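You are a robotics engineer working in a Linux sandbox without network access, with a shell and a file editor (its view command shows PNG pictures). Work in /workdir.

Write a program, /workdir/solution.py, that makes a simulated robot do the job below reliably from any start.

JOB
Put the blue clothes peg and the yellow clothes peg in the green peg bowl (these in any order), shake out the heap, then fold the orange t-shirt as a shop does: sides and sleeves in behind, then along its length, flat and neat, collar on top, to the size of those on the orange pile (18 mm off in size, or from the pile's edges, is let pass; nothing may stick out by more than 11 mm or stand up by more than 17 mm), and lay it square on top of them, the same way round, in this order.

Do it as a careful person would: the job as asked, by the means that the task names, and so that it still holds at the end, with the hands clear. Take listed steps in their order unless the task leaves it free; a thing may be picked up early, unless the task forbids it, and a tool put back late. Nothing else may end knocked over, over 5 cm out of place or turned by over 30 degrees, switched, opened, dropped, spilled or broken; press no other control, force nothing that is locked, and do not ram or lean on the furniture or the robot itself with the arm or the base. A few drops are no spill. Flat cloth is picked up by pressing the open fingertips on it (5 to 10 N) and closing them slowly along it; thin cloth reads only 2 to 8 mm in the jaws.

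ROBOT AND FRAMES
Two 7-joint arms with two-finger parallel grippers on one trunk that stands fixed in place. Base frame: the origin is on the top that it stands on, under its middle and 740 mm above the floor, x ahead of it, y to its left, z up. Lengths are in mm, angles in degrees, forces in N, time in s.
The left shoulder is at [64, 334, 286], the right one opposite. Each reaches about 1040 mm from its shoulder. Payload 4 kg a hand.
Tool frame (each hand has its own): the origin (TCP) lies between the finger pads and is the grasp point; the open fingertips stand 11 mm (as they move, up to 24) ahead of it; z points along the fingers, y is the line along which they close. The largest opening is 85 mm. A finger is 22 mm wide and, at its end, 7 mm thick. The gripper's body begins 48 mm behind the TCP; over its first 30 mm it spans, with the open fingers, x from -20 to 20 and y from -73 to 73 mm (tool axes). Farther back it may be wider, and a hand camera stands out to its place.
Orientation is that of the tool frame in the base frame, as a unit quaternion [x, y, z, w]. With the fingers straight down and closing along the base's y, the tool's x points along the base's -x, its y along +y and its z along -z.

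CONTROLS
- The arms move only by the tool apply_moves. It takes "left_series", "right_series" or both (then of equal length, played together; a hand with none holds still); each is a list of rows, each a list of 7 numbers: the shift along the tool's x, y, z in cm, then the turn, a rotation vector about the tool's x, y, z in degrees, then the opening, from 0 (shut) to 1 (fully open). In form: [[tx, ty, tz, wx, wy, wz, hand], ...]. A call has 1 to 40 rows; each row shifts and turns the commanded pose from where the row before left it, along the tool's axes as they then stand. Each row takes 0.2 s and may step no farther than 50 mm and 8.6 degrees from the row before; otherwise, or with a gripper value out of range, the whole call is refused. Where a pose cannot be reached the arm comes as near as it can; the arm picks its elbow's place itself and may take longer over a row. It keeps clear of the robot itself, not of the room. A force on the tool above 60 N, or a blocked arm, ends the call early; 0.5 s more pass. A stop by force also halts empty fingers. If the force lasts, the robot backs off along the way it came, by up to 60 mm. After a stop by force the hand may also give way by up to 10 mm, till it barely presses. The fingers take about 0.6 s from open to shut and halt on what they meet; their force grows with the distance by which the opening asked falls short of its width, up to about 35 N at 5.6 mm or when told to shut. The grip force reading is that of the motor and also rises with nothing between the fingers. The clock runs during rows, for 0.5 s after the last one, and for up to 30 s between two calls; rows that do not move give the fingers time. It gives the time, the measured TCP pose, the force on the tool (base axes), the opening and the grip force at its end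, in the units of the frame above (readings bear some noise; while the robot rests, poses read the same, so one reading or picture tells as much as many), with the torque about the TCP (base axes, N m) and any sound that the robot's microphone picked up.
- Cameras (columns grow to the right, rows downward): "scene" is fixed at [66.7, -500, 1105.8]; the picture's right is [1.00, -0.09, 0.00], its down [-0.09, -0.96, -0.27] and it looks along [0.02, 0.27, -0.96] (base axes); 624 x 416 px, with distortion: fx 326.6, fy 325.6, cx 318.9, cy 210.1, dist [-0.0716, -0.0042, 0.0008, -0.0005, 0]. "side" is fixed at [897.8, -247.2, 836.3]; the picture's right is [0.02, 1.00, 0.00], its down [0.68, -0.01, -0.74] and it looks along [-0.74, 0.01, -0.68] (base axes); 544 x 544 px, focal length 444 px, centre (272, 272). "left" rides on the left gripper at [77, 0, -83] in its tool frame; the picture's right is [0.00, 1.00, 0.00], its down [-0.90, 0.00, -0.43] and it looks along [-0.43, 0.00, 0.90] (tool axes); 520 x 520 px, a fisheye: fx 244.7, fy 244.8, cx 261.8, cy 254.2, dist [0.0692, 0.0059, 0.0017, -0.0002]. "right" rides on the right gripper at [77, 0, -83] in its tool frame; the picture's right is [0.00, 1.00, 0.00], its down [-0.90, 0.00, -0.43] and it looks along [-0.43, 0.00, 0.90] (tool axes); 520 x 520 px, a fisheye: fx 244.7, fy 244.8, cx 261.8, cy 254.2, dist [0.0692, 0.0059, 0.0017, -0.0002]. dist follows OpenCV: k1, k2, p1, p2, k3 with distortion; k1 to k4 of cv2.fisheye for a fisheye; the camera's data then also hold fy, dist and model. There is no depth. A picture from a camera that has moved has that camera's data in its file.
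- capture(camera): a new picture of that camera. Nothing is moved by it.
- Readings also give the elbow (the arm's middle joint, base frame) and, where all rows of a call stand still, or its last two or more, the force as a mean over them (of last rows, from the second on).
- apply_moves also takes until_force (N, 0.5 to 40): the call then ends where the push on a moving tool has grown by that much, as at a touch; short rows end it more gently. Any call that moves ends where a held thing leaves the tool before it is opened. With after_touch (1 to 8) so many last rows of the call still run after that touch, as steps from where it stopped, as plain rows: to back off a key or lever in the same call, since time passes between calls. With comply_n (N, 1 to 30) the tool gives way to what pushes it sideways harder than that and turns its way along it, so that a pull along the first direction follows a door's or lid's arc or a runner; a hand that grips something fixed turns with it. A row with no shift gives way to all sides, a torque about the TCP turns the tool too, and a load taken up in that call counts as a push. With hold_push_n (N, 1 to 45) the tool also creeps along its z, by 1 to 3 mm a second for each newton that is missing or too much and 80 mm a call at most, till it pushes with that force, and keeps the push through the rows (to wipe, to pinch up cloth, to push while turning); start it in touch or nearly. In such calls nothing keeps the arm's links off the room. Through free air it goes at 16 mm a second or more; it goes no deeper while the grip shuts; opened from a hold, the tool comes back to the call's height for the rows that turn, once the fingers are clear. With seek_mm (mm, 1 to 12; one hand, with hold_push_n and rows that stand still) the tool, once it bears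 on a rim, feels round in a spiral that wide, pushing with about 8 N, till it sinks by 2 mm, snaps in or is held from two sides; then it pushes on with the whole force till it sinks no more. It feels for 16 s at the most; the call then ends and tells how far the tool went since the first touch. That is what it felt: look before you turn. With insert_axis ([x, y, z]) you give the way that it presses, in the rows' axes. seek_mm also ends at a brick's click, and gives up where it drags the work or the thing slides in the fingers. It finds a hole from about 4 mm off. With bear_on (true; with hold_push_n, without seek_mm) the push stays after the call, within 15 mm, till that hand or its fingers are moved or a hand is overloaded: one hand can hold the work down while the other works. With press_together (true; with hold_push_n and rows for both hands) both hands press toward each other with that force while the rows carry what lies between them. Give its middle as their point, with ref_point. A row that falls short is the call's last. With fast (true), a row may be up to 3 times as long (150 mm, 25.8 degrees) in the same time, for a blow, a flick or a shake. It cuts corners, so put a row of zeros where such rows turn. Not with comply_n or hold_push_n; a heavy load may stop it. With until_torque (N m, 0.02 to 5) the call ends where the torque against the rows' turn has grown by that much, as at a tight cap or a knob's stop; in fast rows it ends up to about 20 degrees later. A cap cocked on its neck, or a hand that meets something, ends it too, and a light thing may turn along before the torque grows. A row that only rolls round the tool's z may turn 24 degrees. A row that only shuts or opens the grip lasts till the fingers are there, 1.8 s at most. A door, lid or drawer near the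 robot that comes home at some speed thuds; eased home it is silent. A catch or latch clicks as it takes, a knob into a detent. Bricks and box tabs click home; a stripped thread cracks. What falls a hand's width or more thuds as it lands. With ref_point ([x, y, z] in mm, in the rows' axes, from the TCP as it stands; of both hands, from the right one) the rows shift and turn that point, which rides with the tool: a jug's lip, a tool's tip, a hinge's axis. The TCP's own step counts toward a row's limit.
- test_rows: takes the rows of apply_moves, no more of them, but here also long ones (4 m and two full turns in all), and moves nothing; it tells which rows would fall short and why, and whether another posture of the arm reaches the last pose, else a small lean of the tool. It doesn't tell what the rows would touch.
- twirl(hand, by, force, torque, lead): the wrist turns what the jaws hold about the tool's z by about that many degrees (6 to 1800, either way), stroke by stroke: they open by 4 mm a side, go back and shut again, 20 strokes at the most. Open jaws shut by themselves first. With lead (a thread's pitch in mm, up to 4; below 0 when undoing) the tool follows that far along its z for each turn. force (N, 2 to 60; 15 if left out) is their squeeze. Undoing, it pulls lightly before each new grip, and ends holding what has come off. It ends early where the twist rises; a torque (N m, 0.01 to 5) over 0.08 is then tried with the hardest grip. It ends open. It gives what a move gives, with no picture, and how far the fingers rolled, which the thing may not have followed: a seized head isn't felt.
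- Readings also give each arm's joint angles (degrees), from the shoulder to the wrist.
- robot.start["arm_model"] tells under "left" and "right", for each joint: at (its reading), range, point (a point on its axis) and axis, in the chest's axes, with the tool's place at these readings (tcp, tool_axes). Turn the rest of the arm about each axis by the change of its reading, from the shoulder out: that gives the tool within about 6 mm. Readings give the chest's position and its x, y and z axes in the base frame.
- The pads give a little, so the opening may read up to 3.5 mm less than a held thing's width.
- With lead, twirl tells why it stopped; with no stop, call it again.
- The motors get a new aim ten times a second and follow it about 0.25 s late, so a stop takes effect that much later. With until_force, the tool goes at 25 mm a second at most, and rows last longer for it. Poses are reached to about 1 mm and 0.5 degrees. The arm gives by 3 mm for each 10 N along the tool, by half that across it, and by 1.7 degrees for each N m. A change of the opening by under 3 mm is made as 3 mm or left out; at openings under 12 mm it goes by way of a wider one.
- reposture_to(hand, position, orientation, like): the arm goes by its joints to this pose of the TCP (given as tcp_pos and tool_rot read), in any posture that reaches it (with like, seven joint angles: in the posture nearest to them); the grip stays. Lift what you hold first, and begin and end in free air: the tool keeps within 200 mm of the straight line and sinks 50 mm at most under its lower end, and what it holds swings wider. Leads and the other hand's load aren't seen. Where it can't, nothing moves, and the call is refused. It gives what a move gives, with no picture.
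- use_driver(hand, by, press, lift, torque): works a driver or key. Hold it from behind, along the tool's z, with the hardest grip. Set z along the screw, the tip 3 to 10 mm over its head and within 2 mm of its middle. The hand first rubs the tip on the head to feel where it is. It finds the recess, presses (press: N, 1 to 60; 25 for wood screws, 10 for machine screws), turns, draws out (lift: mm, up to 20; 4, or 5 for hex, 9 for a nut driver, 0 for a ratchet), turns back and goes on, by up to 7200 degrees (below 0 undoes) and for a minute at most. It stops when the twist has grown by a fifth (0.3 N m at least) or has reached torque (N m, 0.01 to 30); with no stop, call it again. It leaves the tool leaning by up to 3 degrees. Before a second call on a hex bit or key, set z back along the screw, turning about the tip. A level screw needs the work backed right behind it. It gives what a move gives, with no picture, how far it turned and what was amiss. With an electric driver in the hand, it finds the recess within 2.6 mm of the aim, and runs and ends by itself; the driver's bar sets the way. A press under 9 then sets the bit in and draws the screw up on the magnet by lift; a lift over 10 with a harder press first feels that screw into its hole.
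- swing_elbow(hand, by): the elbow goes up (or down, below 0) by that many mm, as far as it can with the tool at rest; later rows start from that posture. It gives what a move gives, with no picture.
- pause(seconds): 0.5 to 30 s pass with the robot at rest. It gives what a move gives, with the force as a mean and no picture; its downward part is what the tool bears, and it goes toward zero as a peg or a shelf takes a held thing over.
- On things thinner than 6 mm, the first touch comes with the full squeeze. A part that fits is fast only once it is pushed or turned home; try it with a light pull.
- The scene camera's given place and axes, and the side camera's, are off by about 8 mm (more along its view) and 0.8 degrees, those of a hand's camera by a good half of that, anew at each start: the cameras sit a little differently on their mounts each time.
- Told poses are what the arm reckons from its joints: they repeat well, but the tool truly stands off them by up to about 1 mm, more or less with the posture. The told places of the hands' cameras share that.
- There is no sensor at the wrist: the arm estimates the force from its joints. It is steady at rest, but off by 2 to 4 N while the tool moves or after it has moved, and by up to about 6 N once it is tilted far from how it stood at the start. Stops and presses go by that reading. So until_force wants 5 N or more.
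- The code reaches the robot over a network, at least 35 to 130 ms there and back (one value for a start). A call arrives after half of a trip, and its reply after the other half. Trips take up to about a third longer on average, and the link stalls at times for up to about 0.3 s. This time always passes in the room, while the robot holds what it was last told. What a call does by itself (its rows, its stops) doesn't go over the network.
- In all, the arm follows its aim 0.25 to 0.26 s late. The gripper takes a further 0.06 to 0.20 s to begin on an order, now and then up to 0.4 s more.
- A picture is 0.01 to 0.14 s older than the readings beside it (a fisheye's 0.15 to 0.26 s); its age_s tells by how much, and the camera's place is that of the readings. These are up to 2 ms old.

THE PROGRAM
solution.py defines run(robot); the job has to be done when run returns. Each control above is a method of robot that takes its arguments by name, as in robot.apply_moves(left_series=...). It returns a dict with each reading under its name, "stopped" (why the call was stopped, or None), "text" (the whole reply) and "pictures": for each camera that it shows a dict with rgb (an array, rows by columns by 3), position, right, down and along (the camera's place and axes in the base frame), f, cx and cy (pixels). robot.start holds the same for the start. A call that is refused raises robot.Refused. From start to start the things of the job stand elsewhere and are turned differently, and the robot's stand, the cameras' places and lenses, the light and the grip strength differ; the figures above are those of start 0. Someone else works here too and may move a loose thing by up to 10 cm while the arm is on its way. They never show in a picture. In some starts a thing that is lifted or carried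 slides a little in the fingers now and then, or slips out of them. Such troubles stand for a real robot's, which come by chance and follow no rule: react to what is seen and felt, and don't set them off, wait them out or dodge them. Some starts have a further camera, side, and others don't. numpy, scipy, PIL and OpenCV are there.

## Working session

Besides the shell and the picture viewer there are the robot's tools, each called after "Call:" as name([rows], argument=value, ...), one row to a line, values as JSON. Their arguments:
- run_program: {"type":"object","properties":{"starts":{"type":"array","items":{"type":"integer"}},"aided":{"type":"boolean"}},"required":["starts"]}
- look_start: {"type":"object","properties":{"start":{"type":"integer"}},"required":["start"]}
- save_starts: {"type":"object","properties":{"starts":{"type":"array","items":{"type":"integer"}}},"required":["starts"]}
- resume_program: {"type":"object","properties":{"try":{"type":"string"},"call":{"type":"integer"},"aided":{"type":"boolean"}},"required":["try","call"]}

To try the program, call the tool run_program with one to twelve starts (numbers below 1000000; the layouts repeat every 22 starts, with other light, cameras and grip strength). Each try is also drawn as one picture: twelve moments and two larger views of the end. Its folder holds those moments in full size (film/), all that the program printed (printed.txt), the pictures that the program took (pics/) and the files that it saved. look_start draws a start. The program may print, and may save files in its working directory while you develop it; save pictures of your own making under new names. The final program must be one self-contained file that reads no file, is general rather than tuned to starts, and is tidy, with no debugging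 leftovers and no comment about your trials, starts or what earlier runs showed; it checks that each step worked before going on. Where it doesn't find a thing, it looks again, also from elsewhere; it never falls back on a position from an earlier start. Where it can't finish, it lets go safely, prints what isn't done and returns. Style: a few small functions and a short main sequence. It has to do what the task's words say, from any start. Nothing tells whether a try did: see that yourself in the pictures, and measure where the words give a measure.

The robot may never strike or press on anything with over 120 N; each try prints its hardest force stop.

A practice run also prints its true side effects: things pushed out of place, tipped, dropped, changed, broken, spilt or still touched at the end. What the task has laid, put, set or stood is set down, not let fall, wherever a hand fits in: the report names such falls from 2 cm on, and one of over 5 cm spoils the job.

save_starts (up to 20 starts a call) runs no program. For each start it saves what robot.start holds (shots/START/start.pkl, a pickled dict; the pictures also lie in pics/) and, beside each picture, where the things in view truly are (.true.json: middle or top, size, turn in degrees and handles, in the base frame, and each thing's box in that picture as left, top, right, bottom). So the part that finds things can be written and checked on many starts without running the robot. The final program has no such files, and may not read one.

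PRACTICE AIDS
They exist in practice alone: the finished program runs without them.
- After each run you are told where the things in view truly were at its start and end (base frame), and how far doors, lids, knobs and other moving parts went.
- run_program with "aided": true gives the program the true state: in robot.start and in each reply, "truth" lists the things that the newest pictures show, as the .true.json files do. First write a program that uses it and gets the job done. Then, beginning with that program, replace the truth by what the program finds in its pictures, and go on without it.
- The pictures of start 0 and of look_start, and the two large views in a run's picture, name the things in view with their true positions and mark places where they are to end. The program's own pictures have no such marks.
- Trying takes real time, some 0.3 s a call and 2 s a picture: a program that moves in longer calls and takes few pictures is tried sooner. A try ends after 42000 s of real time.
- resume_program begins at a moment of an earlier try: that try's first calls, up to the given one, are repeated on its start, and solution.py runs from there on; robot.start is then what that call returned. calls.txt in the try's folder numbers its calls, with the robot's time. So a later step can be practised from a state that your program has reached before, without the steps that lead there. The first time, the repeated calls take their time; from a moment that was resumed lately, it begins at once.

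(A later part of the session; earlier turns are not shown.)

View /workdir/pics/t.png

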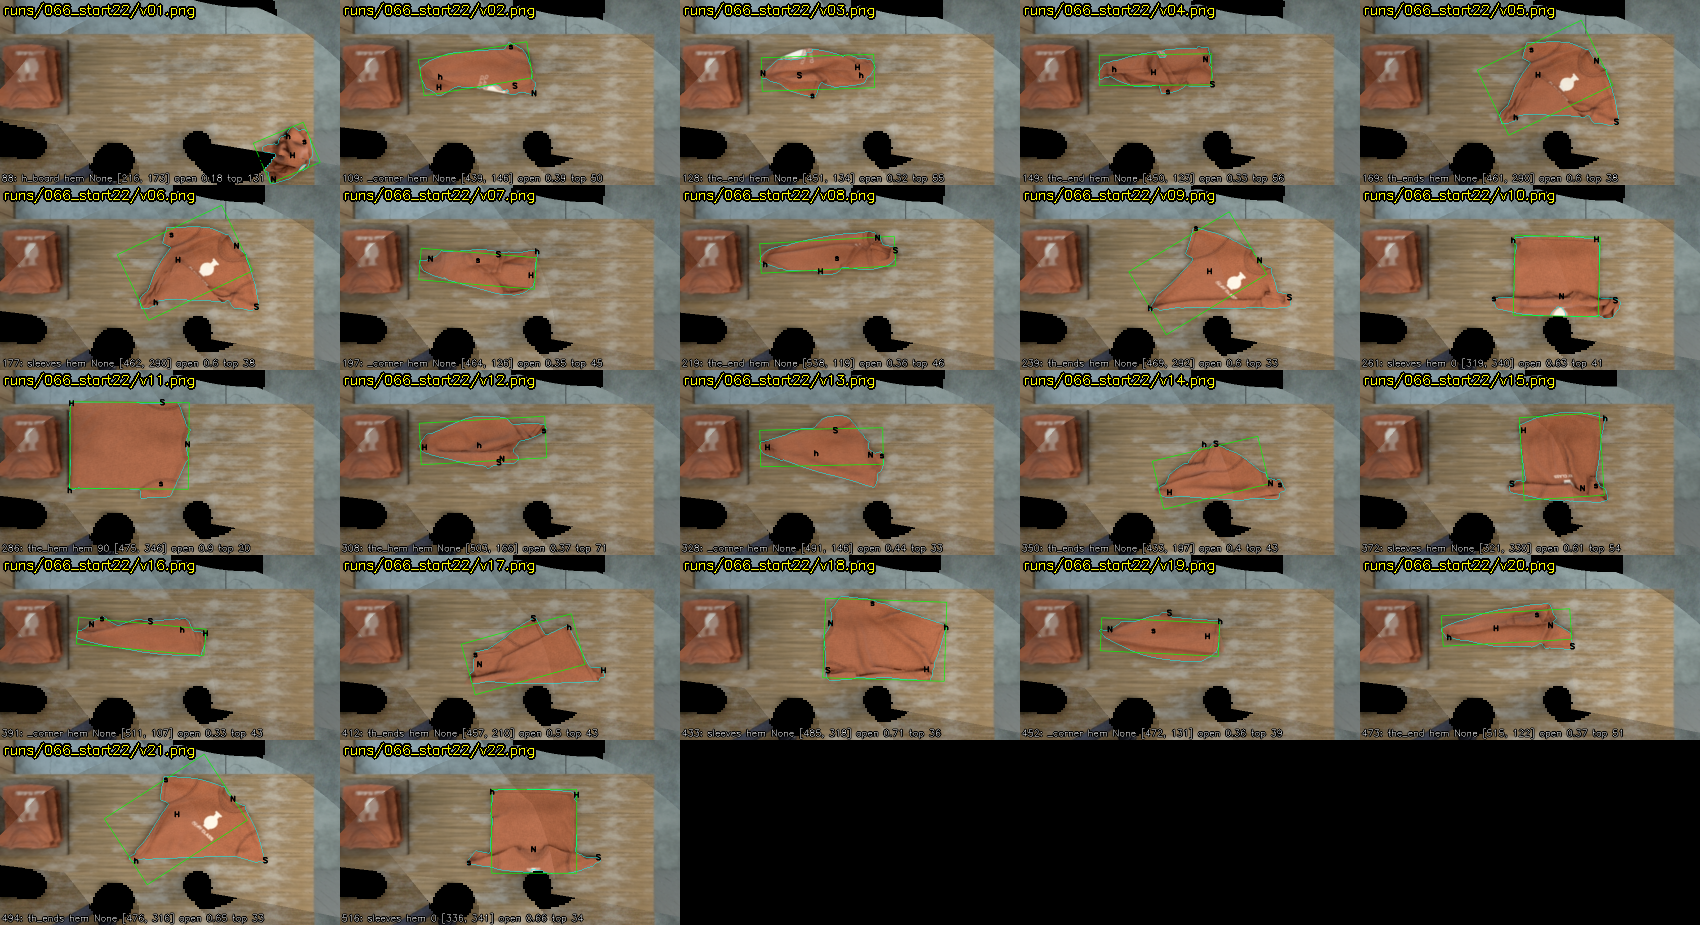

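```bash
cd /workdir && wc -l src/*.py && cat src/a_motion.py src/b_rig.py src/c_eyes.py
```

```text
  166 src/a_motion.py
  212 src/b_rig.py
  135 src/c_eyes.py
  191 src/d_find.py
  108 src/e_pegs.py
   79 src/f_cloth.py
  185 src/g_spread.py
   94 src/h_fold.py
   51 src/i_main.py
 1221 total
from collections import namedtuple
from contextlib import suppress

import cv2
import numpy as np
from scipy import ndimage, optimize
from scipy.spatial.transform import Rotation

HANDS = ("left", "right")
OTHER = {"left": "right", "right": "left"}
SIDE = {"left": 1, "right": -1}
UP = np.array([0.0, 0.0, 1.0])
JAWS = 85.0
CAMERA = 77.0
WRIST = 310.0


class Setback(Exception):
    """A step did not work out."""


# ---------------------------------------------------------------- geometry

def vec(*parts):
    return np.array(parts, float)


def unit(v):
    return np.asarray(v, float) / np.linalg.norm(v)


def at(point, z):
    return vec(point[0], point[1], z)


def heading(v):
    return np.degrees(np.arctan2(v[1], v[0]))


def wrapped(angle):
    return (angle + 180) % 360 - 180


def toward(angle):
    return vec(np.cos(np.radians(angle)), np.sin(np.radians(angle)), 0)


def turn(axis, angle):
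    return Rotation.from_rotvec(unit(axis) * np.radians(angle)).as_matrix()


def aim(azimuth, elevation, roll=0.0):
    """Tool axes with the fingers pointing this way; without roll the camera is on top."""
    level = np.column_stack([UP, vec(0, -1, 0), vec(1, 0, 0)])
    return turn(UP, azimuth) @ turn(vec(0, -1, 0), elevation) @ level @ turn(UP, roll)


def tip_reach(opening):
    """How far the fingertips stand ahead of the TCP."""
    return np.interp(opening, [0, 25, 38, 51, 68, 85], [24.4, 24.1, 23.1, 21.2, 17.4, 11.4])


# ---------------------------------------------------------------- arms

Step = namedtuple("Step", "pos rot opening rows", defaults=(None, None, None, 1))


def touching(point, height, rot, opening=0.0, rows=1):
    """The step that brings the fingertips over a point."""
    return Step(at(point, height) - rot[:, 2] * tip_reach(opening), rot, opening, rows)


def filled(way, start):
    """The way with all that its steps leave out taken from the step before."""
    steps = [start]
    for step in way:
        steps.append(Step(*[old if new is None else new for old, new in zip(steps[-1], step)]))
    return steps[1:]


def sampled(way, parts=8):
    """Positions and axes at even parts of each leg of a way."""
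    share = np.arange(1, parts + 1)[:, None] / parts
    pos, rot = [way[0].pos[None]], [way[0].rot[None]]
    for a, b in zip(way, way[1:]):
        pos.append(a.pos + share * (b.pos - a.pos))
        rot.append(a.rot @ Rotation.from_rotvec(share * Rotation.from_matrix(a.rot.T @ b.rot).as_rotvec()).as_matrix())
    return np.concatenate(pos), np.concatenate(rot)


class Chain:
    """Kinematics of one arm, for many postures at once."""

    HAND_BALLS = np.array([[0, 0, -240], [0, 0, -170], [0, 0, -110], [0, 40, -65], [0, -40, -65],
                           [77, 0, -88], [55, 25, -165], [55, -25, -165], [0, 0, 0]], float)
    RADII = np.array([48, 48, 48, 48, 44, 42, 42, 42, 42, 44, 42, 24, 24, 34, 24, 24, 24], float)

    def __init__(self, model, chest):
        self.rest = np.radians(model["at"])
        self.low, self.high = np.radians(model["range"]).T
        self.points = np.array(model["point"]) + chest
        self.axes = np.array([unit(a) for a in model["axis"]])
        self.tcp = np.array(model["tcp"]) + chest
        self.tool = Rotation.from_matrix(np.array(model["tool_axes"]).T).as_matrix()
        self.cross = np.array([np.cross(np.eye(3), a) for a in self.axes])
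        self.foot = at(self.points[0], 0)

    def place(self, q):
        """TCP, tool axes, joint points and joint axes."""
        change = (q - self.rest)[..., None, None]
        turns = np.eye(3) + np.sin(change) * self.cross + (1 - np.cos(change)) * (self.cross @ self.cross)
        rot, shift = np.eye(3)[None], np.zeros((len(q), 3))
        points, axes = np.empty((2, len(q), 7, 3))
        for i in range(7):
            points[:, i], axes[:, i] = rot @ self.points[i] + shift, rot @ self.axes[i]
            rot = rot @ turns[:, i]
            shift = points[:, i] - rot @ self.points[i]
        return rot @ self.tcp + shift, rot @ self.tool, points, axes

    def solve(self, q, pos, rot, rounds):
        """Least joint motion to a pose, as the arm itself does it, and what is left over in mm."""
        for _ in range(rounds):
            tcp, tool, points, axes = self.place(q)
            miss = np.hstack([(pos - tcp) / 300, Rotation.from_matrix(rot @ tool.swapaxes(1, 2)).as_rotvec()])
            jac = np.concatenate([np.cross(axes, tcp[:, None] - points) / 300, axes], 2)
            step = (jac @ np.linalg.solve(jac.swapaxes(1, 2) @ jac + 5e-4 * np.eye(6), miss[..., None]))[..., 0]
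            step /= np.maximum(1, 2 * np.abs(step).max(1, keepdims=True))
            q = np.clip(q + step, self.low, self.high)
        return q, 300 * np.linalg.norm(miss, axis=1)

    def balls(self, q):
        """Middles of the balls that cover the arm."""
        tcp, tool, points, _ = self.place(q)
        share = np.arange(1, 5)[:, None] / 4
        links = [points[:, a, None] + share * (points[:, b, None] - points[:, a, None]) for a, b in ((1, 3), (3, 5))]
        return np.concatenate(links + [tcp[:, None] + self.HAND_BALLS @ tool.swapaxes(1, 2)], 1)

    def strain(self, tip, fingers):
        """How far the arm is from ease with the fingertips here, for each of these directions of the fingers."""
        wrist = tip - fingers * (WRIST + 20) - self.points[1]
        span, out = np.linalg.norm(wrist, axis=1), np.linalg.norm(wrist[:, :2], axis=1)
        upper, fore = np.linalg.norm(self.points[[3, 5]] - self.points[[1, 3]], axis=1)
        slope = np.arctan2(wrist[:, 2], out) - np.arccos(np.clip((span ** 2 + fore ** 2 - upper ** 2) / (2 * span * fore), -1, 1))
        forearm = np.c_[wrist[:, :2] * (np.cos(slope) / out)[:, None], np.sin(slope)]
        bend = np.degrees(np.arccos((forearm * fingers).sum(1).clip(-1, 1)))
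        return (np.maximum([span - 695, 275 - span, 220 - out, 3 * (bend - 98)], 0) ** 2).sum(0)

    def eased(self, step):
        """The step with the tool leant about its tip as far as the arm needs it; low down the jaws stay nearly level."""
        tip = step.pos + step.rot[:, 2] * tip_reach(step.opening)
        leans, awry = np.mgrid[-60:61:4, -60:61:4, :1].reshape(3, -1).T, 0
        if tip[2] < 80:
            level, awry = np.mgrid[-30:31, -4:5:4].reshape(2, -1)
            leans = np.outer(level, step.rot[:, 1]) + np.outer(awry, np.cross(UP, step.rot[:, 1]))
        turns = Rotation.from_rotvec(np.radians(leans))
        costs = (leans ** 2).sum(1) / 4 + 45 * awry ** 2 + self.strain(tip, turns.apply(step.rot[:, 2]))
        lean = turns[costs.argmin()].as_matrix()
        return step._replace(pos=tip + lean @ (step.pos - tip), rot=lean @ step.rot)

    def postures(self, pos, rot):
        """Postures with the elbow up that reach a pose."""
        bearing = np.radians(heading(pos - WRIST * rot[:, 2] - self.foot)) * self.axes[0, 2]
        seeds = [[bearing + swing, 0.6, swing * 1.2, 1.6, twist, bend, roll]
                 for swing in (-0.7, -0.35, 0, 0.35, 0.7) for twist, bend in ((0, 0.9), (0, -0.9)) for roll in (-2, 0, 2)]
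        q, miss = self.solve(np.array(seeds), pos, rot, 16)
        return q[miss < 1]


Plan = namedtuple("Plan", "merit room way posture track")


class Rig:
    """Both arms: readings, planning of postures and moves."""

    def __init__(self, robot):
        self.robot, self.state = robot, robot.start
        chest = vec(*robot.start["chest position"])
        self.chain = {h: Chain(robot.start["arm_model"][h], chest) for h in HANDS}
        self.asked = {h: self.opening(h) for h in HANDS}
        self.posts = {"mast": (vec(0, 0), 25, 2000), "mast foot": (vec(30, 0), 45, 110),
                      "room behind the left shoulder": (vec(-20, 700), 260, 2000)}
        self.walls = []

    def pos(self, hand):
        return vec(*self.state[hand + "_tcp_pos"])

    def rot(self, hand):
        return Rotation.from_quat(self.state[hand + "_tool_rot"]).as_matrix()

    def opening(self, hand):
        return self.state[hand + "_opening"]

    def force(self, hand):
        return vec(*self.state[hand + "_contact_force"])

    def joints(self, hand):
        return np.radians([self.state[hand + "_joint angles"]])

    def here(self, hand):
        return Step(self.pos(hand), self.rot(hand), self.asked[hand])

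    def tip(self, hand):
        return self.pos(hand) + self.rot(hand)[:, 2] * tip_reach(self.opening(hand))

    def holds(self, hand):
        return self.asked[hand] < 12 and self.opening(hand) > self.asked[hand] + 0.6

    def wait(self, seconds):
        self.state = self.robot.pause(seconds=seconds)

    def move(self, ways, pace=48.0, **options):
        """Plays the hands' ways together, leg by leg, at `pace` mm a row at most."""
        count = max(len(way) for way in ways.values())
        ways = {h: filled([Step()] + way + [Step()] * (count - len(way)), self.here(h)) for h, way in ways.items()}
        series = {h: [] for h in ways}
        for i in range(count):
            legs = {h: (w[i], w[i + 1], Rotation.from_matrix(w[i].rot.T @ w[i + 1].rot).as_rotvec()) for h, w in ways.items()}
            rows = int(np.ceil(max(max(np.linalg.norm(b.pos - a.pos) / pace, b.rows,
                                       np.degrees(np.linalg.norm(spin)) / max(8.4, pace / 5.9)) for a, b, spin in legs.values())))
            for h, (a, b, spin) in legs.items():
                for k in range(rows):
                    axes = a.rot @ Rotation.from_rotvec(spin * k / rows).as_matrix()
                    opening = np.clip((a.opening + (b.opening - a.opening) * (k + 1) / rows) / JAWS, 0, 1)
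                    series[h].append(np.r_[(b.pos - a.pos) @ axes / rows / 10, np.degrees(spin) / rows, opening].tolist())
        for first in range(0, len(series[h]), 40):
            part = {h: rows[first:first + 40] for h, rows in series.items()}
            fast = {"fast": True} if pace > 50 else {}
            self.state = self.robot.apply_moves(**{h + "_series": rows for h, rows in part.items()}, **options, **fast)
            self.asked.update({h: rows[-1][6] * JAWS for h, rows in part.items()})
            if self.state["stopped"]:
                return False
        return all(np.linalg.norm(self.pos(h) - way[-1].pos) < 15 for h, way in ways.items())

    def go(self, ways, pace=48.0):
        if not self.move(ways, pace):
            raise Setback(self.state["stopped"] or "a move fell short")

    def room(self, hand, q, others):
        """How well postures keep off joint limits and obstacles: below 0 they do not, 1 is ample."""
        chain = self.chain[hand]
        balls = chain.balls(q)
        gaps = [balls[..., 2] + np.where(np.arange(len(Chain.RADII)) < 16, 12, 99)]
        for centre, radius, height in [*self.posts.values(), (self.chain[OTHER[hand]].foot[:2], 55, 335)]:
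            gaps.append(np.hypot(np.maximum(np.linalg.norm(balls[..., :2] - centre, axis=2) - radius, 0),
                                 np.maximum(balls[..., 2] - height, 0)))
        own = np.hypot(np.linalg.norm(balls[..., :2] - chain.foot[:2], axis=2), np.maximum(balls[..., 2] - 286, 0)) - 52
        gaps.append(np.where(np.arange(len(Chain.RADII)) > 5, own, 999))
        gaps += [(balls - point) @ normal for point, normal in self.walls]
        if others is not None:
            gaps.append((np.linalg.norm(balls[:, :, None] - others, axis=3) - Chain.RADII).min(2))
        clear = (np.min(gaps, 0) - Chain.RADII).min(1)
        slack = np.degrees(np.minimum(q - chain.low, chain.high - q)) / vec(25, 15, 25, 8, 25, 12, 20)
        return np.minimum((clear - 10) / 40, slack.min(1) - 0.1), balls

    def trace(self, hand, q, ways, others=None):
        """Follows one way for each posture: the least room on it, the last postures and the balls all along."""
        cache = {id(way): way for way in ways}
        cache = {key: sampled(way) for key, way in cache.items()}
        pos, rot = (np.stack([cache[id(way)][k] for way in ways], 1) for k in (0, 1))
        least, track = np.ones(len(q)), []
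        for k in range(len(pos)):
            q, miss = self.chain[hand].solve(q, pos[k], rot[k], 3)
            room, balls = self.room(hand, q, None if others is None else others[min(k, len(others) - 1)])
            least = np.minimum(least, np.where(miss > 6, -miss / 20, room))
            track.append(balls)
        return least, q, np.stack(track, 1)

    def mind_elbows(self, ways):
        """Raises an elbow that has drifted, where the arm gets through these ways better for it."""
        ways = {h: [self.here(h)] + way for h, way in ways.items()}
        tracks = {h: self.trace(h, self.joints(h), [way])[2][0] for h, way in ways.items()}
        for hand, way in ways.items():
            q = np.r_[self.joints(hand), self.chain[hand].postures(way[0].pos, way[0].rot)]
            raised = np.argmin(4 * np.abs(q[:, 2]) + np.abs(q - q[0])[:, 4:].max(1))
            now, then = self.trace(hand, q[[0, raised]], [way, way], tracks.get(OTHER[hand]))[0]
            if now < min(0, then - 0.3):
                with suppress(self.robot.Refused):
                    self.state = self.robot.swing_elbow(hand=hand, by=150)

    def standing(self, hand):
        return self.chain[hand].balls(self.joints(hand))

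    def body(self, camera):
        """Balls (x, y, z, radius) that cover what this camera may see of the robot."""
        balls = [vec(0, 0, 50, 85)]
        for hand in HANDS:
            balls += [vec(*self.chain[hand].foot[:2], z, 58) for z in range(20, 320, 55)]
            if hand != camera:
                balls += [*np.c_[self.standing(hand)[0], 1.6 * Chain.RADII], vec(*self.pos(hand), 35 + self.opening(hand) / 2)]
        return np.array(balls)

    def plan(self, hand, ways, others=None):
        """The best of several ways (earlier ones are preferred) and the posture to begin it in."""
        ways = [[self.chain[hand].eased(step) for step in filled(way, self.here(hand))] for way in ways]
        starts = [self.chain[hand].postures(way[0].pos, way[0].rot) for way in ways]
        which = np.concatenate([np.full(len(q), i) for i, q in enumerate(starts)]).astype(int)
        if not len(which):
            return Plan(-99, -99, ways[0], None, None)
        starts = np.concatenate(starts)
        room, ends, track = self.trace(hand, starts, [ways[i] for i in which], others)
        awkward = (np.abs(starts[:, 2]) + np.abs(ends[:, 2])) / 8 + np.abs(starts - self.joints(hand)).max(1) / 12
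        merit = room + 2 * np.minimum(room, 0.25) - awkward - 0.4 * which / len(ways)
        best = merit.argmax()
        return Plan(merit[best], room[best], ways[which[best]], starts[best], track[best])

    def enter(self, hand, plan, others=None, detour=True):
        """Brings the hand to the first pose of a plan, straight if that leaves it room; returns the track ahead of it."""
        first = plan.way[0]
        room, q, _ = self.trace(hand, self.joints(hand), [[self.here(hand), first]], self.standing(OTHER[hand]))
        rest = self.trace(hand, q, [plan.way], others)[0]
        if min(room[0], rest[0]) < min(plan.room - 0.03, 0.6) or np.abs(q - plan.posture)[0, :3].max() > 0.6:
            try:
                self.state = self.robot.reposture_to(hand=hand, position=first.pos.tolist(), like=np.degrees(plan.posture).tolist(),
                                                     orientation=Rotation.from_matrix(first.rot).as_quat().tolist())
            except self.robot.Refused:
                if room[0] < -0.1 and detour:
                    self.stand_aside(hand)
                    return self.enter(hand, plan, others, detour=False)
                if room[0] < -0.1:
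                    raise Setback(f"the {hand} arm finds no way")
        self.go({hand: [first]})
        return self.trace(hand, self.joints(hand), [plan.way])[2][0]

    def begin(self, plans):
        """Goes to the beginnings of these plans and returns the rest of their ways."""
        if min(plan.room for plan in plans.values()) < -0.12:
            raise Setback("a place is out of reach")
        free = {h: self.room(h, plan.posture[None], self.standing(OTHER[h]))[0][0] for h, plan in plans.items()}
        order = sorted(plans, key=free.get, reverse=True)
        if len(plans) > 1 and free[order[0]] < min(0.3, plans[order[0]].room - 0.05):
            self.stand_aside(order[1])
        tracks = {hand: plan.track for hand, plan in plans.items()}
        for hand in order:
            tracks[hand] = self.enter(hand, plans[hand], tracks.get(OTHER[hand]))
        return {hand: plan.way[1:] for hand, plan in plans.items()}

    def aside(self, hand):
        """A plan that takes this hand out of the other's way."""
        return self.plan(hand, [[Step(at(self.chain[hand].foot + 320 * toward(15 * SIDE[hand]), 400), aim(15 * SIDE[hand], -90))]])

    def stand_aside(self, hand):
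        self.enter(hand, self.aside(hand), detour=False)

    def one(self, ways, hands=HANDS):
        """Begins the best of these ways with the hand that suits it; returns that hand and the rest of the way."""
        plans = {h: self.plan(h, ways, self.aside(OTHER[h]).track) for h in hands}
        hand = max(plans, key=lambda h: plans[h].merit)
        plan = plans[hand]
        if self.trace(hand, plan.posture[None], [plan.way], self.standing(OTHER[hand]))[0][0] < plan.room - 0.01:
            self.stand_aside(OTHER[hand])
        return hand, self.begin({hand: plan})[hand]

    def pair(self, choices):
        """Plans for both hands, to be played together, from the ways that each has to choose from."""
        plans = {"left": self.plan("left", choices["left"])}
        for hand in ("right", "left", "right"):
            plans[hand] = self.plan(hand, choices[hand], plans[OTHER[hand]].track)
            if not -0.7 < plans[hand].room < 0.7:
                break
        return plans

    def both(self, options):
        """Begins the first of these pairs of choices that leaves ample room, else the best one."""
        best = None
        for rank, choices in enumerate(options):
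            plans = self.pair(choices)
            merit = min(plan.merit for plan in plans.values()) - 0.03 * rank
            if best is None or merit > best[0]:
                best = merit, plans
            if merit > 0.7:
                break
        return self.begin(best[1])


def open_hands(rig, hands):
    for hand in hands:
        above = Step(at(rig.pos(hand), max(rig.pos(hand)[2], 230)), rig.rot(hand), 50)
        rig.move({hand: [Step(opening=max(rig.asked[hand], 30), rows=3), rig.chain[hand].eased(above)]})


# ---------------------------------------------------------------- cameras

CELL = 2.0
GRID = np.stack(np.meshgrid(np.arange(-220, 860, CELL), np.arange(-1000, 760, CELL), indexing="ij"), -1)


def blur(image, size):
    return cv2.GaussianBlur(image.astype(np.float32), (0, 0), size / CELL)


def grown(mask, by):
    """The mask widened by so many mm, or narrowed if that is below 0."""
    if by < 0:
        return ~grown(~mask, -by)
    return cv2.distanceTransform((~mask).astype(np.uint8), cv2.DIST_L2, 5) <= by / CELL


def near(point, radius):
    return np.linalg.norm(GRID - point[:2], axis=2) < radius


def area(mask):
    return mask.sum() * CELL ** 2


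def blobs(mask, least):
    """The connected parts of at least this area, the largest first."""
    labels = ndimage.label(mask)[0]
    sizes = np.bincount(labels.ravel())[1:] * CELL ** 2
    return [labels == i + 1 for i in np.argsort(-sizes)[:8] if sizes[i] >= least]


class View:
    """A picture (a hand's without its fingers), to be seen from straight above on the cells of GRID."""

    def __init__(self, picture, camera, mounts, body):
        self.picture, self.camera, self.mounts, self.body = picture, camera, mounts, body
        self.rgb = picture["rgb"][:int(picture["cy"]) + 22 if camera in HANDS else None].astype(np.float32)
        self.wood = self.wood_tint()

    def pose(self, error=None):
        """The camera's place and axes, with the error of its mount taken out."""
        error = self.mounts[self.camera] if error is None else error
        axes = np.array([self.picture[name] for name in ("right", "down", "along")])
        return self.picture["position"] + error[:3] @ axes, Rotation.from_rotvec(np.radians(error[3:])).as_matrix() @ axes

    def pixels(self, points):
        lens = self.picture
        origin, axes = self.pose()
        x, y, z = np.moveaxis(((points - origin) @ axes.T).astype(np.float32), -1, 0)
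        k, spread = [float(v) for v in lens.get("dist", [0] * 5)], np.hypot(x, y) + 1e-6
        angle = np.arctan2(spread, z)
        if lens.get("model") == "fisheye":
            scale = angle * np.polyval(k[::-1] + [1], angle ** 2) / spread
        else:
            scale = np.polyval([k[4], k[1], k[0], 1], np.tan(np.minimum(angle, 1)) ** 2) / np.maximum(z, 1)
        return [np.where(angle < 1.02, centre + focal * scale * offset, -9).astype(np.float32)
                for centre, focal, offset in ((lens["cx"], lens["f"], x), (lens["cy"], lens.get("fy", lens["f"]), y))]

    def hidden(self, points):
        """Which points lie behind the robot's own body."""
        rays, balls = points - self.picture["position"], self.body[:, :3] - self.picture["position"]
        along = rays @ balls.T / np.linalg.norm(rays, axis=2, keepdims=True)
        return (along > np.sqrt(np.maximum((balls ** 2).sum(1) - self.body[:, 3] ** 2, 0))).any(2)

    def top(self, height):
        """Log colours on the plane at this height, and which cells are in sight."""
        points = np.dstack([GRID, np.full(GRID.shape[:2], height)])
        column, row = self.pixels(points)
        inside = (column > 0) & (column < self.rgb.shape[1] - 1) & (row > 0) & (row < len(self.rgb) - 1)
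        hidden = self.hidden(points[2::4, 2::4]).repeat(4, 0).repeat(4, 1)
        return np.log(cv2.remap(self.rgb, column, row, cv2.INTER_LINEAR) + 4), inside & ~hidden

    def wood_tint(self):
        """The table's tint in this picture: the commonest one before the robot, unless that is the cloth's."""
        colour, seen = self.top(0)
        tints = -np.diff(colour[seen & (np.abs(GRID - (200, -150)) < (200, 600)).all(2)])
        counts = ndimage.gaussian_filter(np.histogram2d(*tints.T, bins=200, range=[(-1, 1)] * 2)[0], (3, 5))
        score = counts + 0.8 * np.roll(counts, (-37, -13), (0, 1))
        peak = vec(*np.unravel_index(score.argmax(), score.shape)) / 100 - 1
        alike = (np.abs(tints - peak) < (0.11, 0.25)).all(1)
        return np.median(tints[alike], 0) if alike.any() else peak

    def tints(self, height):
        """Redness (across the range of the wood's own tints), yellowness and log colours; NaN out of sight."""
        colour, seen = self.top(height)
        colour[~seen] = np.nan
        red, yellow = np.moveaxis(-np.diff(colour) - self.wood, 2, 0)
        return red - 0.42 * yellow, yellow, colour


def grain(view):
    """The pattern of the bare table, and where it is seen."""
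    red, yellow, _ = view.tints(0)
    red, yellow = blur(np.nan_to_num(red, nan=1), 4), blur(np.nan_to_num(yellow), 3)
    return yellow, (np.abs(red) < 0.07) & (np.abs(yellow) < 0.2)


def matches(first, second, half=18, slack=14):
    """Pairs of places at which two patterns show the same patch."""
    free = grown(first[1] & second[1], -CELL * (half + 10))
    pairs, wide = [], half + slack
    for i, j in np.argwhere(free[wide:-wide:half, wide:-wide:half]) * half + wide:
        fit = cv2.matchTemplate(second[0][i - wide:i + wide + 1, j - wide:j + wide + 1],
                                first[0][i - half:i + half + 1, j - half:j + half + 1], cv2.TM_CCOEFF_NORMED)
        peak = np.maximum(fit - fit.max() + 0.03, 0)
        if fit.max() > 0.9 and peak[1:-1, 1:-1].sum() > 0.999 * peak.sum():
            pairs.append([GRID[i, j], GRID[i, j] + (vec(*ndimage.center_of_mass(peak)) - slack) * CELL])
    return np.array(pairs).reshape(-1, 2, 2)


def mount_errors(views):
    """How each camera sits on its mount (mm, degrees), such that all views agree on the table's pattern."""
    cameras = sorted({view.camera for view in views})
    spread = np.array([vec(5, 5, 6, 0.5, 0.5, 0.5) * (1 if camera in HANDS else 2) for camera in cameras])
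    grains, links = [grain(view) for view in views], []
    for a, b in zip(*np.triu_indices(len(views), 1)):
        pairs = matches(grains[a], grains[b])
        links.append([(view, (np.c_[places, np.zeros(len(places))] - view.pose()[0]) @ view.pose()[1].T)
                      for view, places in ((views[a], pairs[:, 0]), (views[b], pairs[:, 1]))])

    def errors(guess):
        return dict(zip(cameras, guess.reshape(-1, 6) * spread))

    def landing(view, rays, guess):
        origin, axes = view.pose(errors(guess)[view.camera])
        rays = rays @ axes
        return origin[:2] - rays[:, :2] * origin[2] / rays[:, 2:]

    def misses(guess):
        return np.concatenate([guess] + [(landing(*a, guess) - landing(*b, guess)).ravel() / 2 for a, b in links])

    return errors(optimize.least_squares(misses, np.zeros(spread.size), loss="soft_l1").x)
```

```bash
cd /workdir && cat src/d_find.py src/e_pegs.py src/f_cloth.py
```

```text
# ---------------------------------------------------------------- finding things

COLOURS = {
    "blue": lambda red, yellow: yellow < -0.36,
    "yellow": lambda red, yellow: (yellow > -0.04) & (red < -0.08) & (red + 0.42 * yellow > -0.18),
    "green": lambda red, yellow: (red + 0.42 * yellow < -0.26) & (yellow > -0.08),
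    "tan": lambda red, yellow: (np.abs(red) < 0.045) & (yellow > -0.03) & (yellow < 0.2),
}


class Box(namedtuple("Box", "middle axis size")):
    """A rectangle: its middle, the heading of its first side and the lengths of its sides."""

    def point(self, along, across):
        return self.middle + along * toward(self.axis) + across * toward(self.axis + 90)

    def local(self, points):
        return (points[..., :2] - self.middle[:2]) @ turn(UP, self.axis)[:2, :2]

    def holds(self, points, margin=0.0):
        return (np.abs(self.local(points)) < self.size / 2 + margin).all(-1)


def boxed(mask, axis=0.0, height=0.0):
    """The least rectangle round a mask, with the first side nearest to this heading."""
    middle, size, angle = cv2.minAreaRect(GRID[mask].astype(np.float32))
    quarters = round((axis - angle) / 90)
    return Box(at(middle, height), angle + 90 * quarters, np.roll(size, quarters) + CELL)


def agreed(sightings):
    """Of pairs (mask, in sight): the cells that are in the mask wherever they are in sight."""
    masks, seen = np.array(sightings).swapaxes(0, 1)
    return masks.any(0) & ~(seen & ~masks).any(0)


def coloured(views, name, height):
    tints = [view.tints(height)[:2] for view in views]
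    return agreed([(COLOURS[name](blur(red, 1.5), blur(yellow, 1.5)), np.isfinite(blur(red, 1.5))) for red, yellow in tints])


def fabric(view, height):
    """Where this view shows orange cloth with its print, what is in sight, and the print alone."""
    red, yellow, colour = view.tints(height)
    orange, seen = blur(np.nan_to_num(red), 1.5) > 0.16, np.isfinite(blur(red, 1.5))
    gaps = ndimage.label(seen & ~orange)[0]
    holes = (np.bincount(gaps.ravel())[gaps] * CELL ** 2 < 12000) & grown(orange, 40)
    shade = blur(np.where(orange, np.nan_to_num(colour[..., 0]), 0), 20) / (blur(orange, 20) + 1e-6)
    return orange | holes, seen, holes & (colour[..., 2] + view.wood.sum() > shade + 0.1)


def cloth(views, height):
    """Where cloth lies; the scene camera counts only where no hand sees."""
    sightings = [fabric(view, height)[:2] for view in views]
    close = np.any([seen for view, (_, seen) in zip(views, sightings) if view.camera in HANDS], 0)
    return agreed([(mask, seen if view.camera in HANDS else seen & ~close) for view, (mask, seen) in zip(views, sightings)])


def find_table(views):
    """The table's top, as far to the left as the work goes; its axis points from the wall to the front edge."""
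    parts = blobs(grown(grown(grown(coloured(views, "tan", 0), -4), 54), -50) & (GRID[..., 1] < 440), 2e5)
    if not parts:
        raise Setback("the table is not in sight")
    return min((boxed(parts[0], axis) for axis in (-30, 30)), key=lambda box: box.size[0])


def crossing(origins, points):
    """The place nearest to the rays from these origins through these points."""
    across = [np.eye(3) - np.outer(unit(p - o), unit(p - o)) for o, p in zip(origins, points)]
    return np.linalg.solve(sum(across), sum(a @ o for a, o in zip(across, origins)))


def squared(mask, axis, height):
    """The rectangle that follows the middle parts of the four sides of a rounded mask."""
    box = boxed(mask, axis, height)
    rim = box.local(GRID[mask & grown(~mask, CELL)])
    lines = []
    for i, sign in ((0, 1), (0, -1), (1, 1), (1, -1)):
        side = rim[(sign * rim[:, i] > 0.25 * box.size[i]) & (np.abs(rim[:, 1 - i]) < 0.38 * box.size[1 - i])]
        lines.append(np.polyfit(side[:, 1 - i], side[:, i], 1))
    slopes, ends = np.array(lines).T
    ends = ends.reshape(2, 2)
    return Box(box.point(*ends.mean(1)), box.axis + np.degrees(slopes @ vec(-1, -1, 1, 1) / 4), ends @ vec(1, -1) + CELL)


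def find_pile(views, where):
    """The top of the pile; its axis points from the collar over the print to the fold."""
    for part in blobs(cloth(views, 40) & where, 25000):
        box = boxed(part)
        prints = [(view.pose()[0], white & part) for view in views for _, seen, white in [fabric(view, 40)]
                  if seen[part].mean() > 0.97 and area(white & part) > 1000]
        if area(part) > 0.84 * box.size.prod() and box.size.max() < 300 and len(prints) > 1:
            mark = crossing([origin for origin, _ in prints], [at(GRID[white].mean(0), 40) for _, white in prints])
            return squared(blobs(cloth(views, mark[2] - 7) & grown(part, 20), 0)[0], heading(mark - box.middle), mark[2])


def find_bowl(views, where):
    for part in blobs(grown(grown(coloured(views, "green", 45) & where, 10), -10), 3000):
        middle, radius = cv2.minEnclosingCircle(GRID[part].astype(np.float32))
        if radius < 80:
            return Box(at(middle, 45), 0, vec(2, 2) * radius)


def find_peg(views, where, colour):
    green = ndimage.binary_fill_holes(coloured(views, "green", 20))
    mask = coloured(views, colour, 20) & where & ~(grown(green, 5) & grown(~green, 5))
    for part in blobs(grown(grown(mask, 4), -4), 350):
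        cells = GRID[part]
        axis = heading(np.linalg.eigh(np.cov(cells.T))[1][:, 1])
        low, high = np.percentile(Box(vec(0, 0), axis, None).local(cells), [1, 99], 0)
        length, width = high - low
        if 1.7 * width < length < 95:
            return Box(turn(UP, axis) @ at((low + high) / 2, 20), axis, high - low)


def find_shirt(views, where):
    """The outline of the loose shirt, and its print as far as that shows."""
    for part in blobs(grown(grown(cloth(views, 4) & where, -3), 3), 12000):
        return ndimage.binary_fill_holes(part), part & np.any([fabric(view, 4)[2] for view in views if view.camera in HANDS], 0)


def relief(views, box):
    """Points on the surface within a box, at the heights where two views show the same weave."""
    along, across = np.meshgrid(*[np.arange(-side / 2, side / 2, 1.5) for side in box.size])
    places = box.point(along[..., None], across[..., None])

    def weave(view, rise):
        light = np.log(cv2.remap(view.rgb, *view.pixels(places + rise * UP), cv2.INTER_CUBIC).sum(2).clip(1))
        detail = blur(light, 1.6) - blur(light, 6)
        return detail / np.sqrt(blur(detail ** 2, 6) + 1e-9)

    rises = np.arange(-6, 70, 1.5)
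    fits = np.array([blur(weave(views[0], rise) * weave(views[1], rise), 14) for rise in rises])
    heights = ndimage.median_filter(rises[fits.argmax(0)][::4, ::4], 5)
    return (places[::4, ::4] + heights[..., None] * UP)[fits.max(0)[::4, ::4] > 0.25]


class Eyes:
    """Takes pictures; at first it learns how the cameras sit and where the table is."""

    def __init__(self, rig):
        self.rig, self.mounts = rig, {camera: np.zeros(6) for camera in HANDS + ("scene",)}
        first = [View(rig.state["pictures"][camera], camera, self.mounts, rig.body(camera)) for camera in self.mounts]
        self.learn_table(first)
        self.latest = self.look_round()
        self.mounts.update(mount_errors(first[:2] + self.latest))
        self.learn_table(first[:2] + self.latest)

    def learn_table(self, views):
        self.table = find_table(views)
        self.top = self.table.holds(GRID, 10)
        self.rig.walls = [(self.table.point(-self.table.size[0] / 2, 0), toward(self.table.axis))]

    def snap(self, camera):
        return View(self.rig.robot.capture(camera=camera)["pictures"][camera], camera, self.mounts, self.rig.body(camera))

    def lookout(self, hand, spot, apart, height):
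        """The way that aims this hand's camera at a spot, from as near above it as the arm comes with ease."""
        foot = self.rig.chain[hand].foot
        way = at(spot, 0) + vec(0, SIDE[hand] * apart / 2, 0) - foot
        reach = np.clip(np.linalg.norm(way), 320, 620)
        slant = np.degrees(np.arctan2((at(spot, 0) - foot) @ unit(way) - reach, height + 80))
        return [Step(at(foot + unit(way) * (reach - CAMERA), height), aim(heading(way), slant - 92))]

    def look(self, spots, apart=0, height=400):
        choices = {hand: [self.lookout(hand, spot, apart, height)] for hand, spot in spots.items()}
        if len(spots) > 1:
            self.rig.both([choices])
        else:
            self.rig.one(*choices.values(), hands=spots)
        self.rig.wait(0.5)
        return [self.snap(hand) for hand in spots]

    def look_round(self):
        right = self.rig.chain["right"].foot + 350 * toward(self.table.axis - 66)
        return self.look({"left": (380, 200), "right": right}) + [self.snap("scene")] + self.look_at((335, -120))

    def look_at(self, spot):
        """Pictures from both hands, side by side over a spot."""
        return self.look(dict.fromkeys(HANDS, spot), apart=280) + [self.snap("scene")]

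    def find(self, name, finder, views):
        """What a finder sees in these views, or else on a new look round."""
        found = finder(views)
        if found is None:
            found = finder(self.look_round())
        if found is None:
            raise Setback(f"the {name} is not in sight")
        return found


# ---------------------------------------------------------------- pegs

def take_peg(rig, eyes, colour, peg):
    """Looks at the peg from close by and grips it across; returns the hand that holds it."""
    rots = [aim(peg.axis + half, -90) for half in (0, 180)]
    hand, way = rig.one([[touching(peg.middle - 50 * rot[:, 0], 150, rot, 36), touching(peg.middle, 12, rot, 36)] for rot in rots])
    rig.wait(0.5)
    peg = find_peg([eyes.snap(hand)], near(peg.middle, 70), colour)
    if peg is None or peg.size[0] < 55:
        raise Setback(f"the {colour} peg has moved")
    yaw = heading(way[0].rot[:, 0])
    rot = rig.chain[hand].eased(touching(peg.middle, 12, aim(yaw + wrapped(2 * (peg.axis - yaw)) / 2, -90), 36)).rot
    rig.go({hand: [touching(peg.middle, 75, rot, 36), touching(peg.middle, 32, rot, 36, rows=2)]})
    rig.move({hand: [touching(peg.middle, 0, rot, 36)]}, pace=2.5, until_force=6)
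    floor = rig.tip(hand)[2]
    rig.go({hand: [touching(peg.middle, floor + 3, rot, 36), Step(opening=10, rows=4), Step(rows=3)]})
    rig.go({hand: [Step(rig.pos(hand) + 140 * UP, rows=5)]})
    if not 11 < rig.opening(hand) < 26:
        raise Setback(f"the {colour} peg is not in the jaws")
    return hand


def lower_into_bowl(rig, eyes, hand, bowl, offset):
    """Sets the held peg down in the bowl, lying along y, this far ahead of the middle."""
    rots = [aim(yaw, -90) for yaw in (-90, 90)]
    for _ in range(3):
        ways = [[touching(bowl.middle - CAMERA * rot[:, 0], 170, rot, 10), touching(bowl.middle, 20, rot, 10)] for rot in rots]
        _, way = rig.one(ways, [hand])
        rig.wait(0.5)
        before, bowl = bowl, eyes.find("bowl", lambda views: find_bowl(views, eyes.top), [eyes.snap(hand)])
        if np.linalg.norm(bowl.middle - before.middle) < 15:
            break
    spot, rot = bowl.middle + vec(offset, 0, 0), way[0].rot
    rig.go({hand: [touching(spot, 95, rot, 10), touching(spot, 60, rot, 10, rows=2)]})
    rig.move({hand: [touching(spot, 6, rot, 10)]}, pace=2.5, until_force=5)
    rig.go({hand: [Step(rig.pos(hand) + UP, opening=26, rows=3), Step(rows=2), Step(rig.pos(hand) + 60 * UP, rows=4), touching(spot, 170, rot, 26)]})


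def stow_peg(rig, eyes, colour, offset):
    """One attempt at a peg; true if it lies in the bowl already."""
    bowl = eyes.find("bowl", lambda views: find_bowl(views, eyes.top), eyes.latest)
    peg = eyes.find(colour + " peg", lambda views: find_peg([v for v in views if v.camera in HANDS], eyes.top, colour), eyes.latest)
    if np.linalg.norm((peg.middle - bowl.middle)[:2]) < bowl.size[0] / 3:
        return True
    hand = take_peg(rig, eyes, colour, peg)
    lower_into_bowl(rig, eyes, hand, bowl, offset)
    eyes.latest = eyes.look({hand: rig.tip(hand)}, height=260)
    return False


def put_back(rig, eyes):
    """After a setback, sets down a peg that is still held, lifts the hands and looks round."""
    for hand in HANDS:
        if rig.holds(hand):
            rig.move({hand: [touching(rig.tip(hand), 2, rig.rot(hand), rig.asked[hand])]}, pace=5, until_force=5)
    open_hands(rig, HANDS)
    eyes.latest = eyes.look_round()


def stow_pegs(rig, eyes):
    """Goes on until both pegs are seen in the bowl."""
    for _ in range(12):
        try:
            if all(stow_peg(rig, eyes, colour, offset) for colour, offset in (("blue", -13), ("yellow", 13))):
                return
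        except Setback as setback:
            print("Taking the peg anew:", setback)
            put_back(rig, eyes)
    raise Setback("a peg does not get into the bowl")


# ---------------------------------------------------------------- board

def push_board(rig, pile, goal, bowl):
    """Sets two fingertips down behind the end of the board under pile and bowl, and slides the pile to the goal."""
    along, across = pile.local(goal.middle)
    rims = -pile.size[1] / 2 - 33, max(pile.local(bowl.middle)[1] + bowl.size[0] / 2, pile.size[1] / 2) + 16
    rim = rims[int(across < 0)]
    slant = np.clip(along / across, -0.3, 0.3)
    contact = 0.6 * slant * (rim - np.mean(rims))
    start, end = pile.point(contact, rim - 45 * np.sign(across)), goal.point(contact + slant * across - along, rim)
    back = unit(at(start - end, 0))
    places = [(start, 160, pile), (start, 25, pile), (start, 6, pile), (end, 6, goal), (end + 12 * back, 10, goal), (end + 25 * back, 160, goal)]
    hand, way = rig.one([[touching(place, z, turn(vec(0, 1, 0), lean) @ aim(box.axis + quarter, -90), JAWS) for place, z, box in places]
                         for lean in (0, 3) for quarter in (90, -90)])
    rig.go({hand: way[:1]})
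    if not rig.move({hand: way[1:2]}, until_force=8):
        raise Setback("there is no room beside the board")
    rig.go({hand: way[2:3]}, pace=20)
    rig.go({hand: way[3:]})


def slide_board(rig, eyes, pile, goal):
    """Slides the board until the pile stands at the goal; returns the pile as it is seen there."""
    for _ in range(5):
        views = eyes.look_at(pile.middle)
        top = eyes.find("pile", lambda seen: blobs(cloth(seen, 50) & near(pile.middle, 400), 25000) or None, views)[0]
        pile = pile._replace(middle=at(GRID[top].mean(0), pile.middle[2]))
        length = abs(pile.local(goal.middle)[1])
        if length < 18:
            return pile
        share = 0.6 if length > 280 else 1
        stage = Box(*[now + share * (then - now) for now, then in zip(pile, goal)])
        push_board(rig, pile, stage, eyes.find("bowl", lambda seen: find_bowl(seen, near(pile.middle, 400)), views))
        pile = stage
    raise Setback("the board does not slide to its place")


# ---------------------------------------------------------------- handling cloth

Bar = namedtuple("Bar", "middle height facing half lean splay opening rows", defaults=(0, 0, 0, 1))


def bar_end(bar, side, half_turn):
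    """The step for the hand at one end of the line between two pinches; the jaws close across that line."""
    across = toward(bar.facing + 90)
    rot = turn(across, bar.lean) @ turn(toward(bar.facing), -side * bar.splay) @ aim(bar.facing + 90 * side + half_turn, -90)
    return touching(at(bar.middle, 0) + side * bar.half * across, bar.height, rot, bar.opening, bar.rows)


def bar_on(first, second, facing):
    """The bar between two points on the table, facing as nearly this way as it can."""
    turned = (heading(second - first) - facing) % 180 - 90
    return Bar((at(first, 0) + at(second, 0)) / 2, 0, facing + turned, np.linalg.norm(second - first) / 2)


def descent(bar, opening=40):
    return [bar._replace(height=bar.height + above, opening=opening, rows=rows) for above, rows in ((170, 1), (70, 1), (9, 2), (0, 2))]


def begin_bars(rig, routes):
    return rig.both([{hand: [[bar_end(bar, swap * SIDE[hand], half_turn) for bar in bars] for half_turn in (0, 180)] for hand in HANDS}
                     for bars in routes for swap in (1, -1)])


def part(ways, first, last=None):
    return {hand: way[first:last] for hand, way in ways.items()}


def pinch(rig, ways):
    """Presses the open fingertips on the cloth and closes them; returns the rest of the ways."""
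    rig.go(part(ways, 0, 1))
    free = {hand: rig.force(hand)[2] for hand in ways}
    rig.go(part(ways, 1, 2))
    for _ in range(3):
        room = {hand: rig.pos(hand)[2] - way[2].pos[2] - 11 * abs(way[2].rot[2, 0]) for hand, way in ways.items()}
        sink = {hand: min(room[hand] - 0.5, 5, (7 - rig.force(hand)[2] + free[hand]) * 0.6) for hand in ways}
        if max(np.abs(list(sink.values()))) < 2:
            break
        rig.go({hand: [Step(rig.pos(hand) - sink[hand] * UP)] for hand in ways})
    rig.go({hand: [Step(rig.pos(hand) + 2 * UP, opening=0), Step(rows=2)] for hand in ways})
    return part(ways, 3)


def carry(rig, ways, pace=48.0):
    rig.mind_elbows(ways)
    rig.go(ways, pace)
    if not all(rig.holds(hand) for hand in ways):
        raise Setback("the shirt is not in the jaws")


def shake(rig, hands, swing, times):
    rests = {hand: rig.here(hand) for hand in hands}
    rig.move({hand: [rig.chain[hand].eased(rest._replace(pos=rest.pos + swing)), Step(), rest, Step()] * times + [Step(rows=2)]
              for hand, rest in rests.items()}, pace=145)


def stretch(rig, most):
    """Draws the hands apart until the cloth between them is taut; returns half their distance."""
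    line = unit(rig.tip("left") - rig.tip("right"))
    slack = max(most - np.linalg.norm(rig.tip("left") - rig.tip("right")), 0) / 2
    rig.move({hand: [Step(rig.pos(hand) + SIDE[hand] * slack * line)] for hand in HANDS}, pace=5, until_force=5)
    return np.linalg.norm(rig.tip("left") - rig.tip("right")) / 2


def widened(ways, by):
    """Two hands' ways, each so much farther from the other."""
    return {hand: [own._replace(pos=own.pos + by * unit(at(own.pos - other.pos, 0))) for own, other in zip(way, ways[OTHER[hand]])]
            for hand, way in ways.items()}


def letting_go(bar, drift):
    return [bar._replace(middle=bar.middle + drift, height=bar.height + 5, opening=36, rows=3),
            bar._replace(middle=bar.middle + 2 * drift, height=bar.height + 50, opening=50, rows=2),
            bar._replace(middle=bar.middle + 2 * drift, height=bar.height + 180, opening=50)]
```

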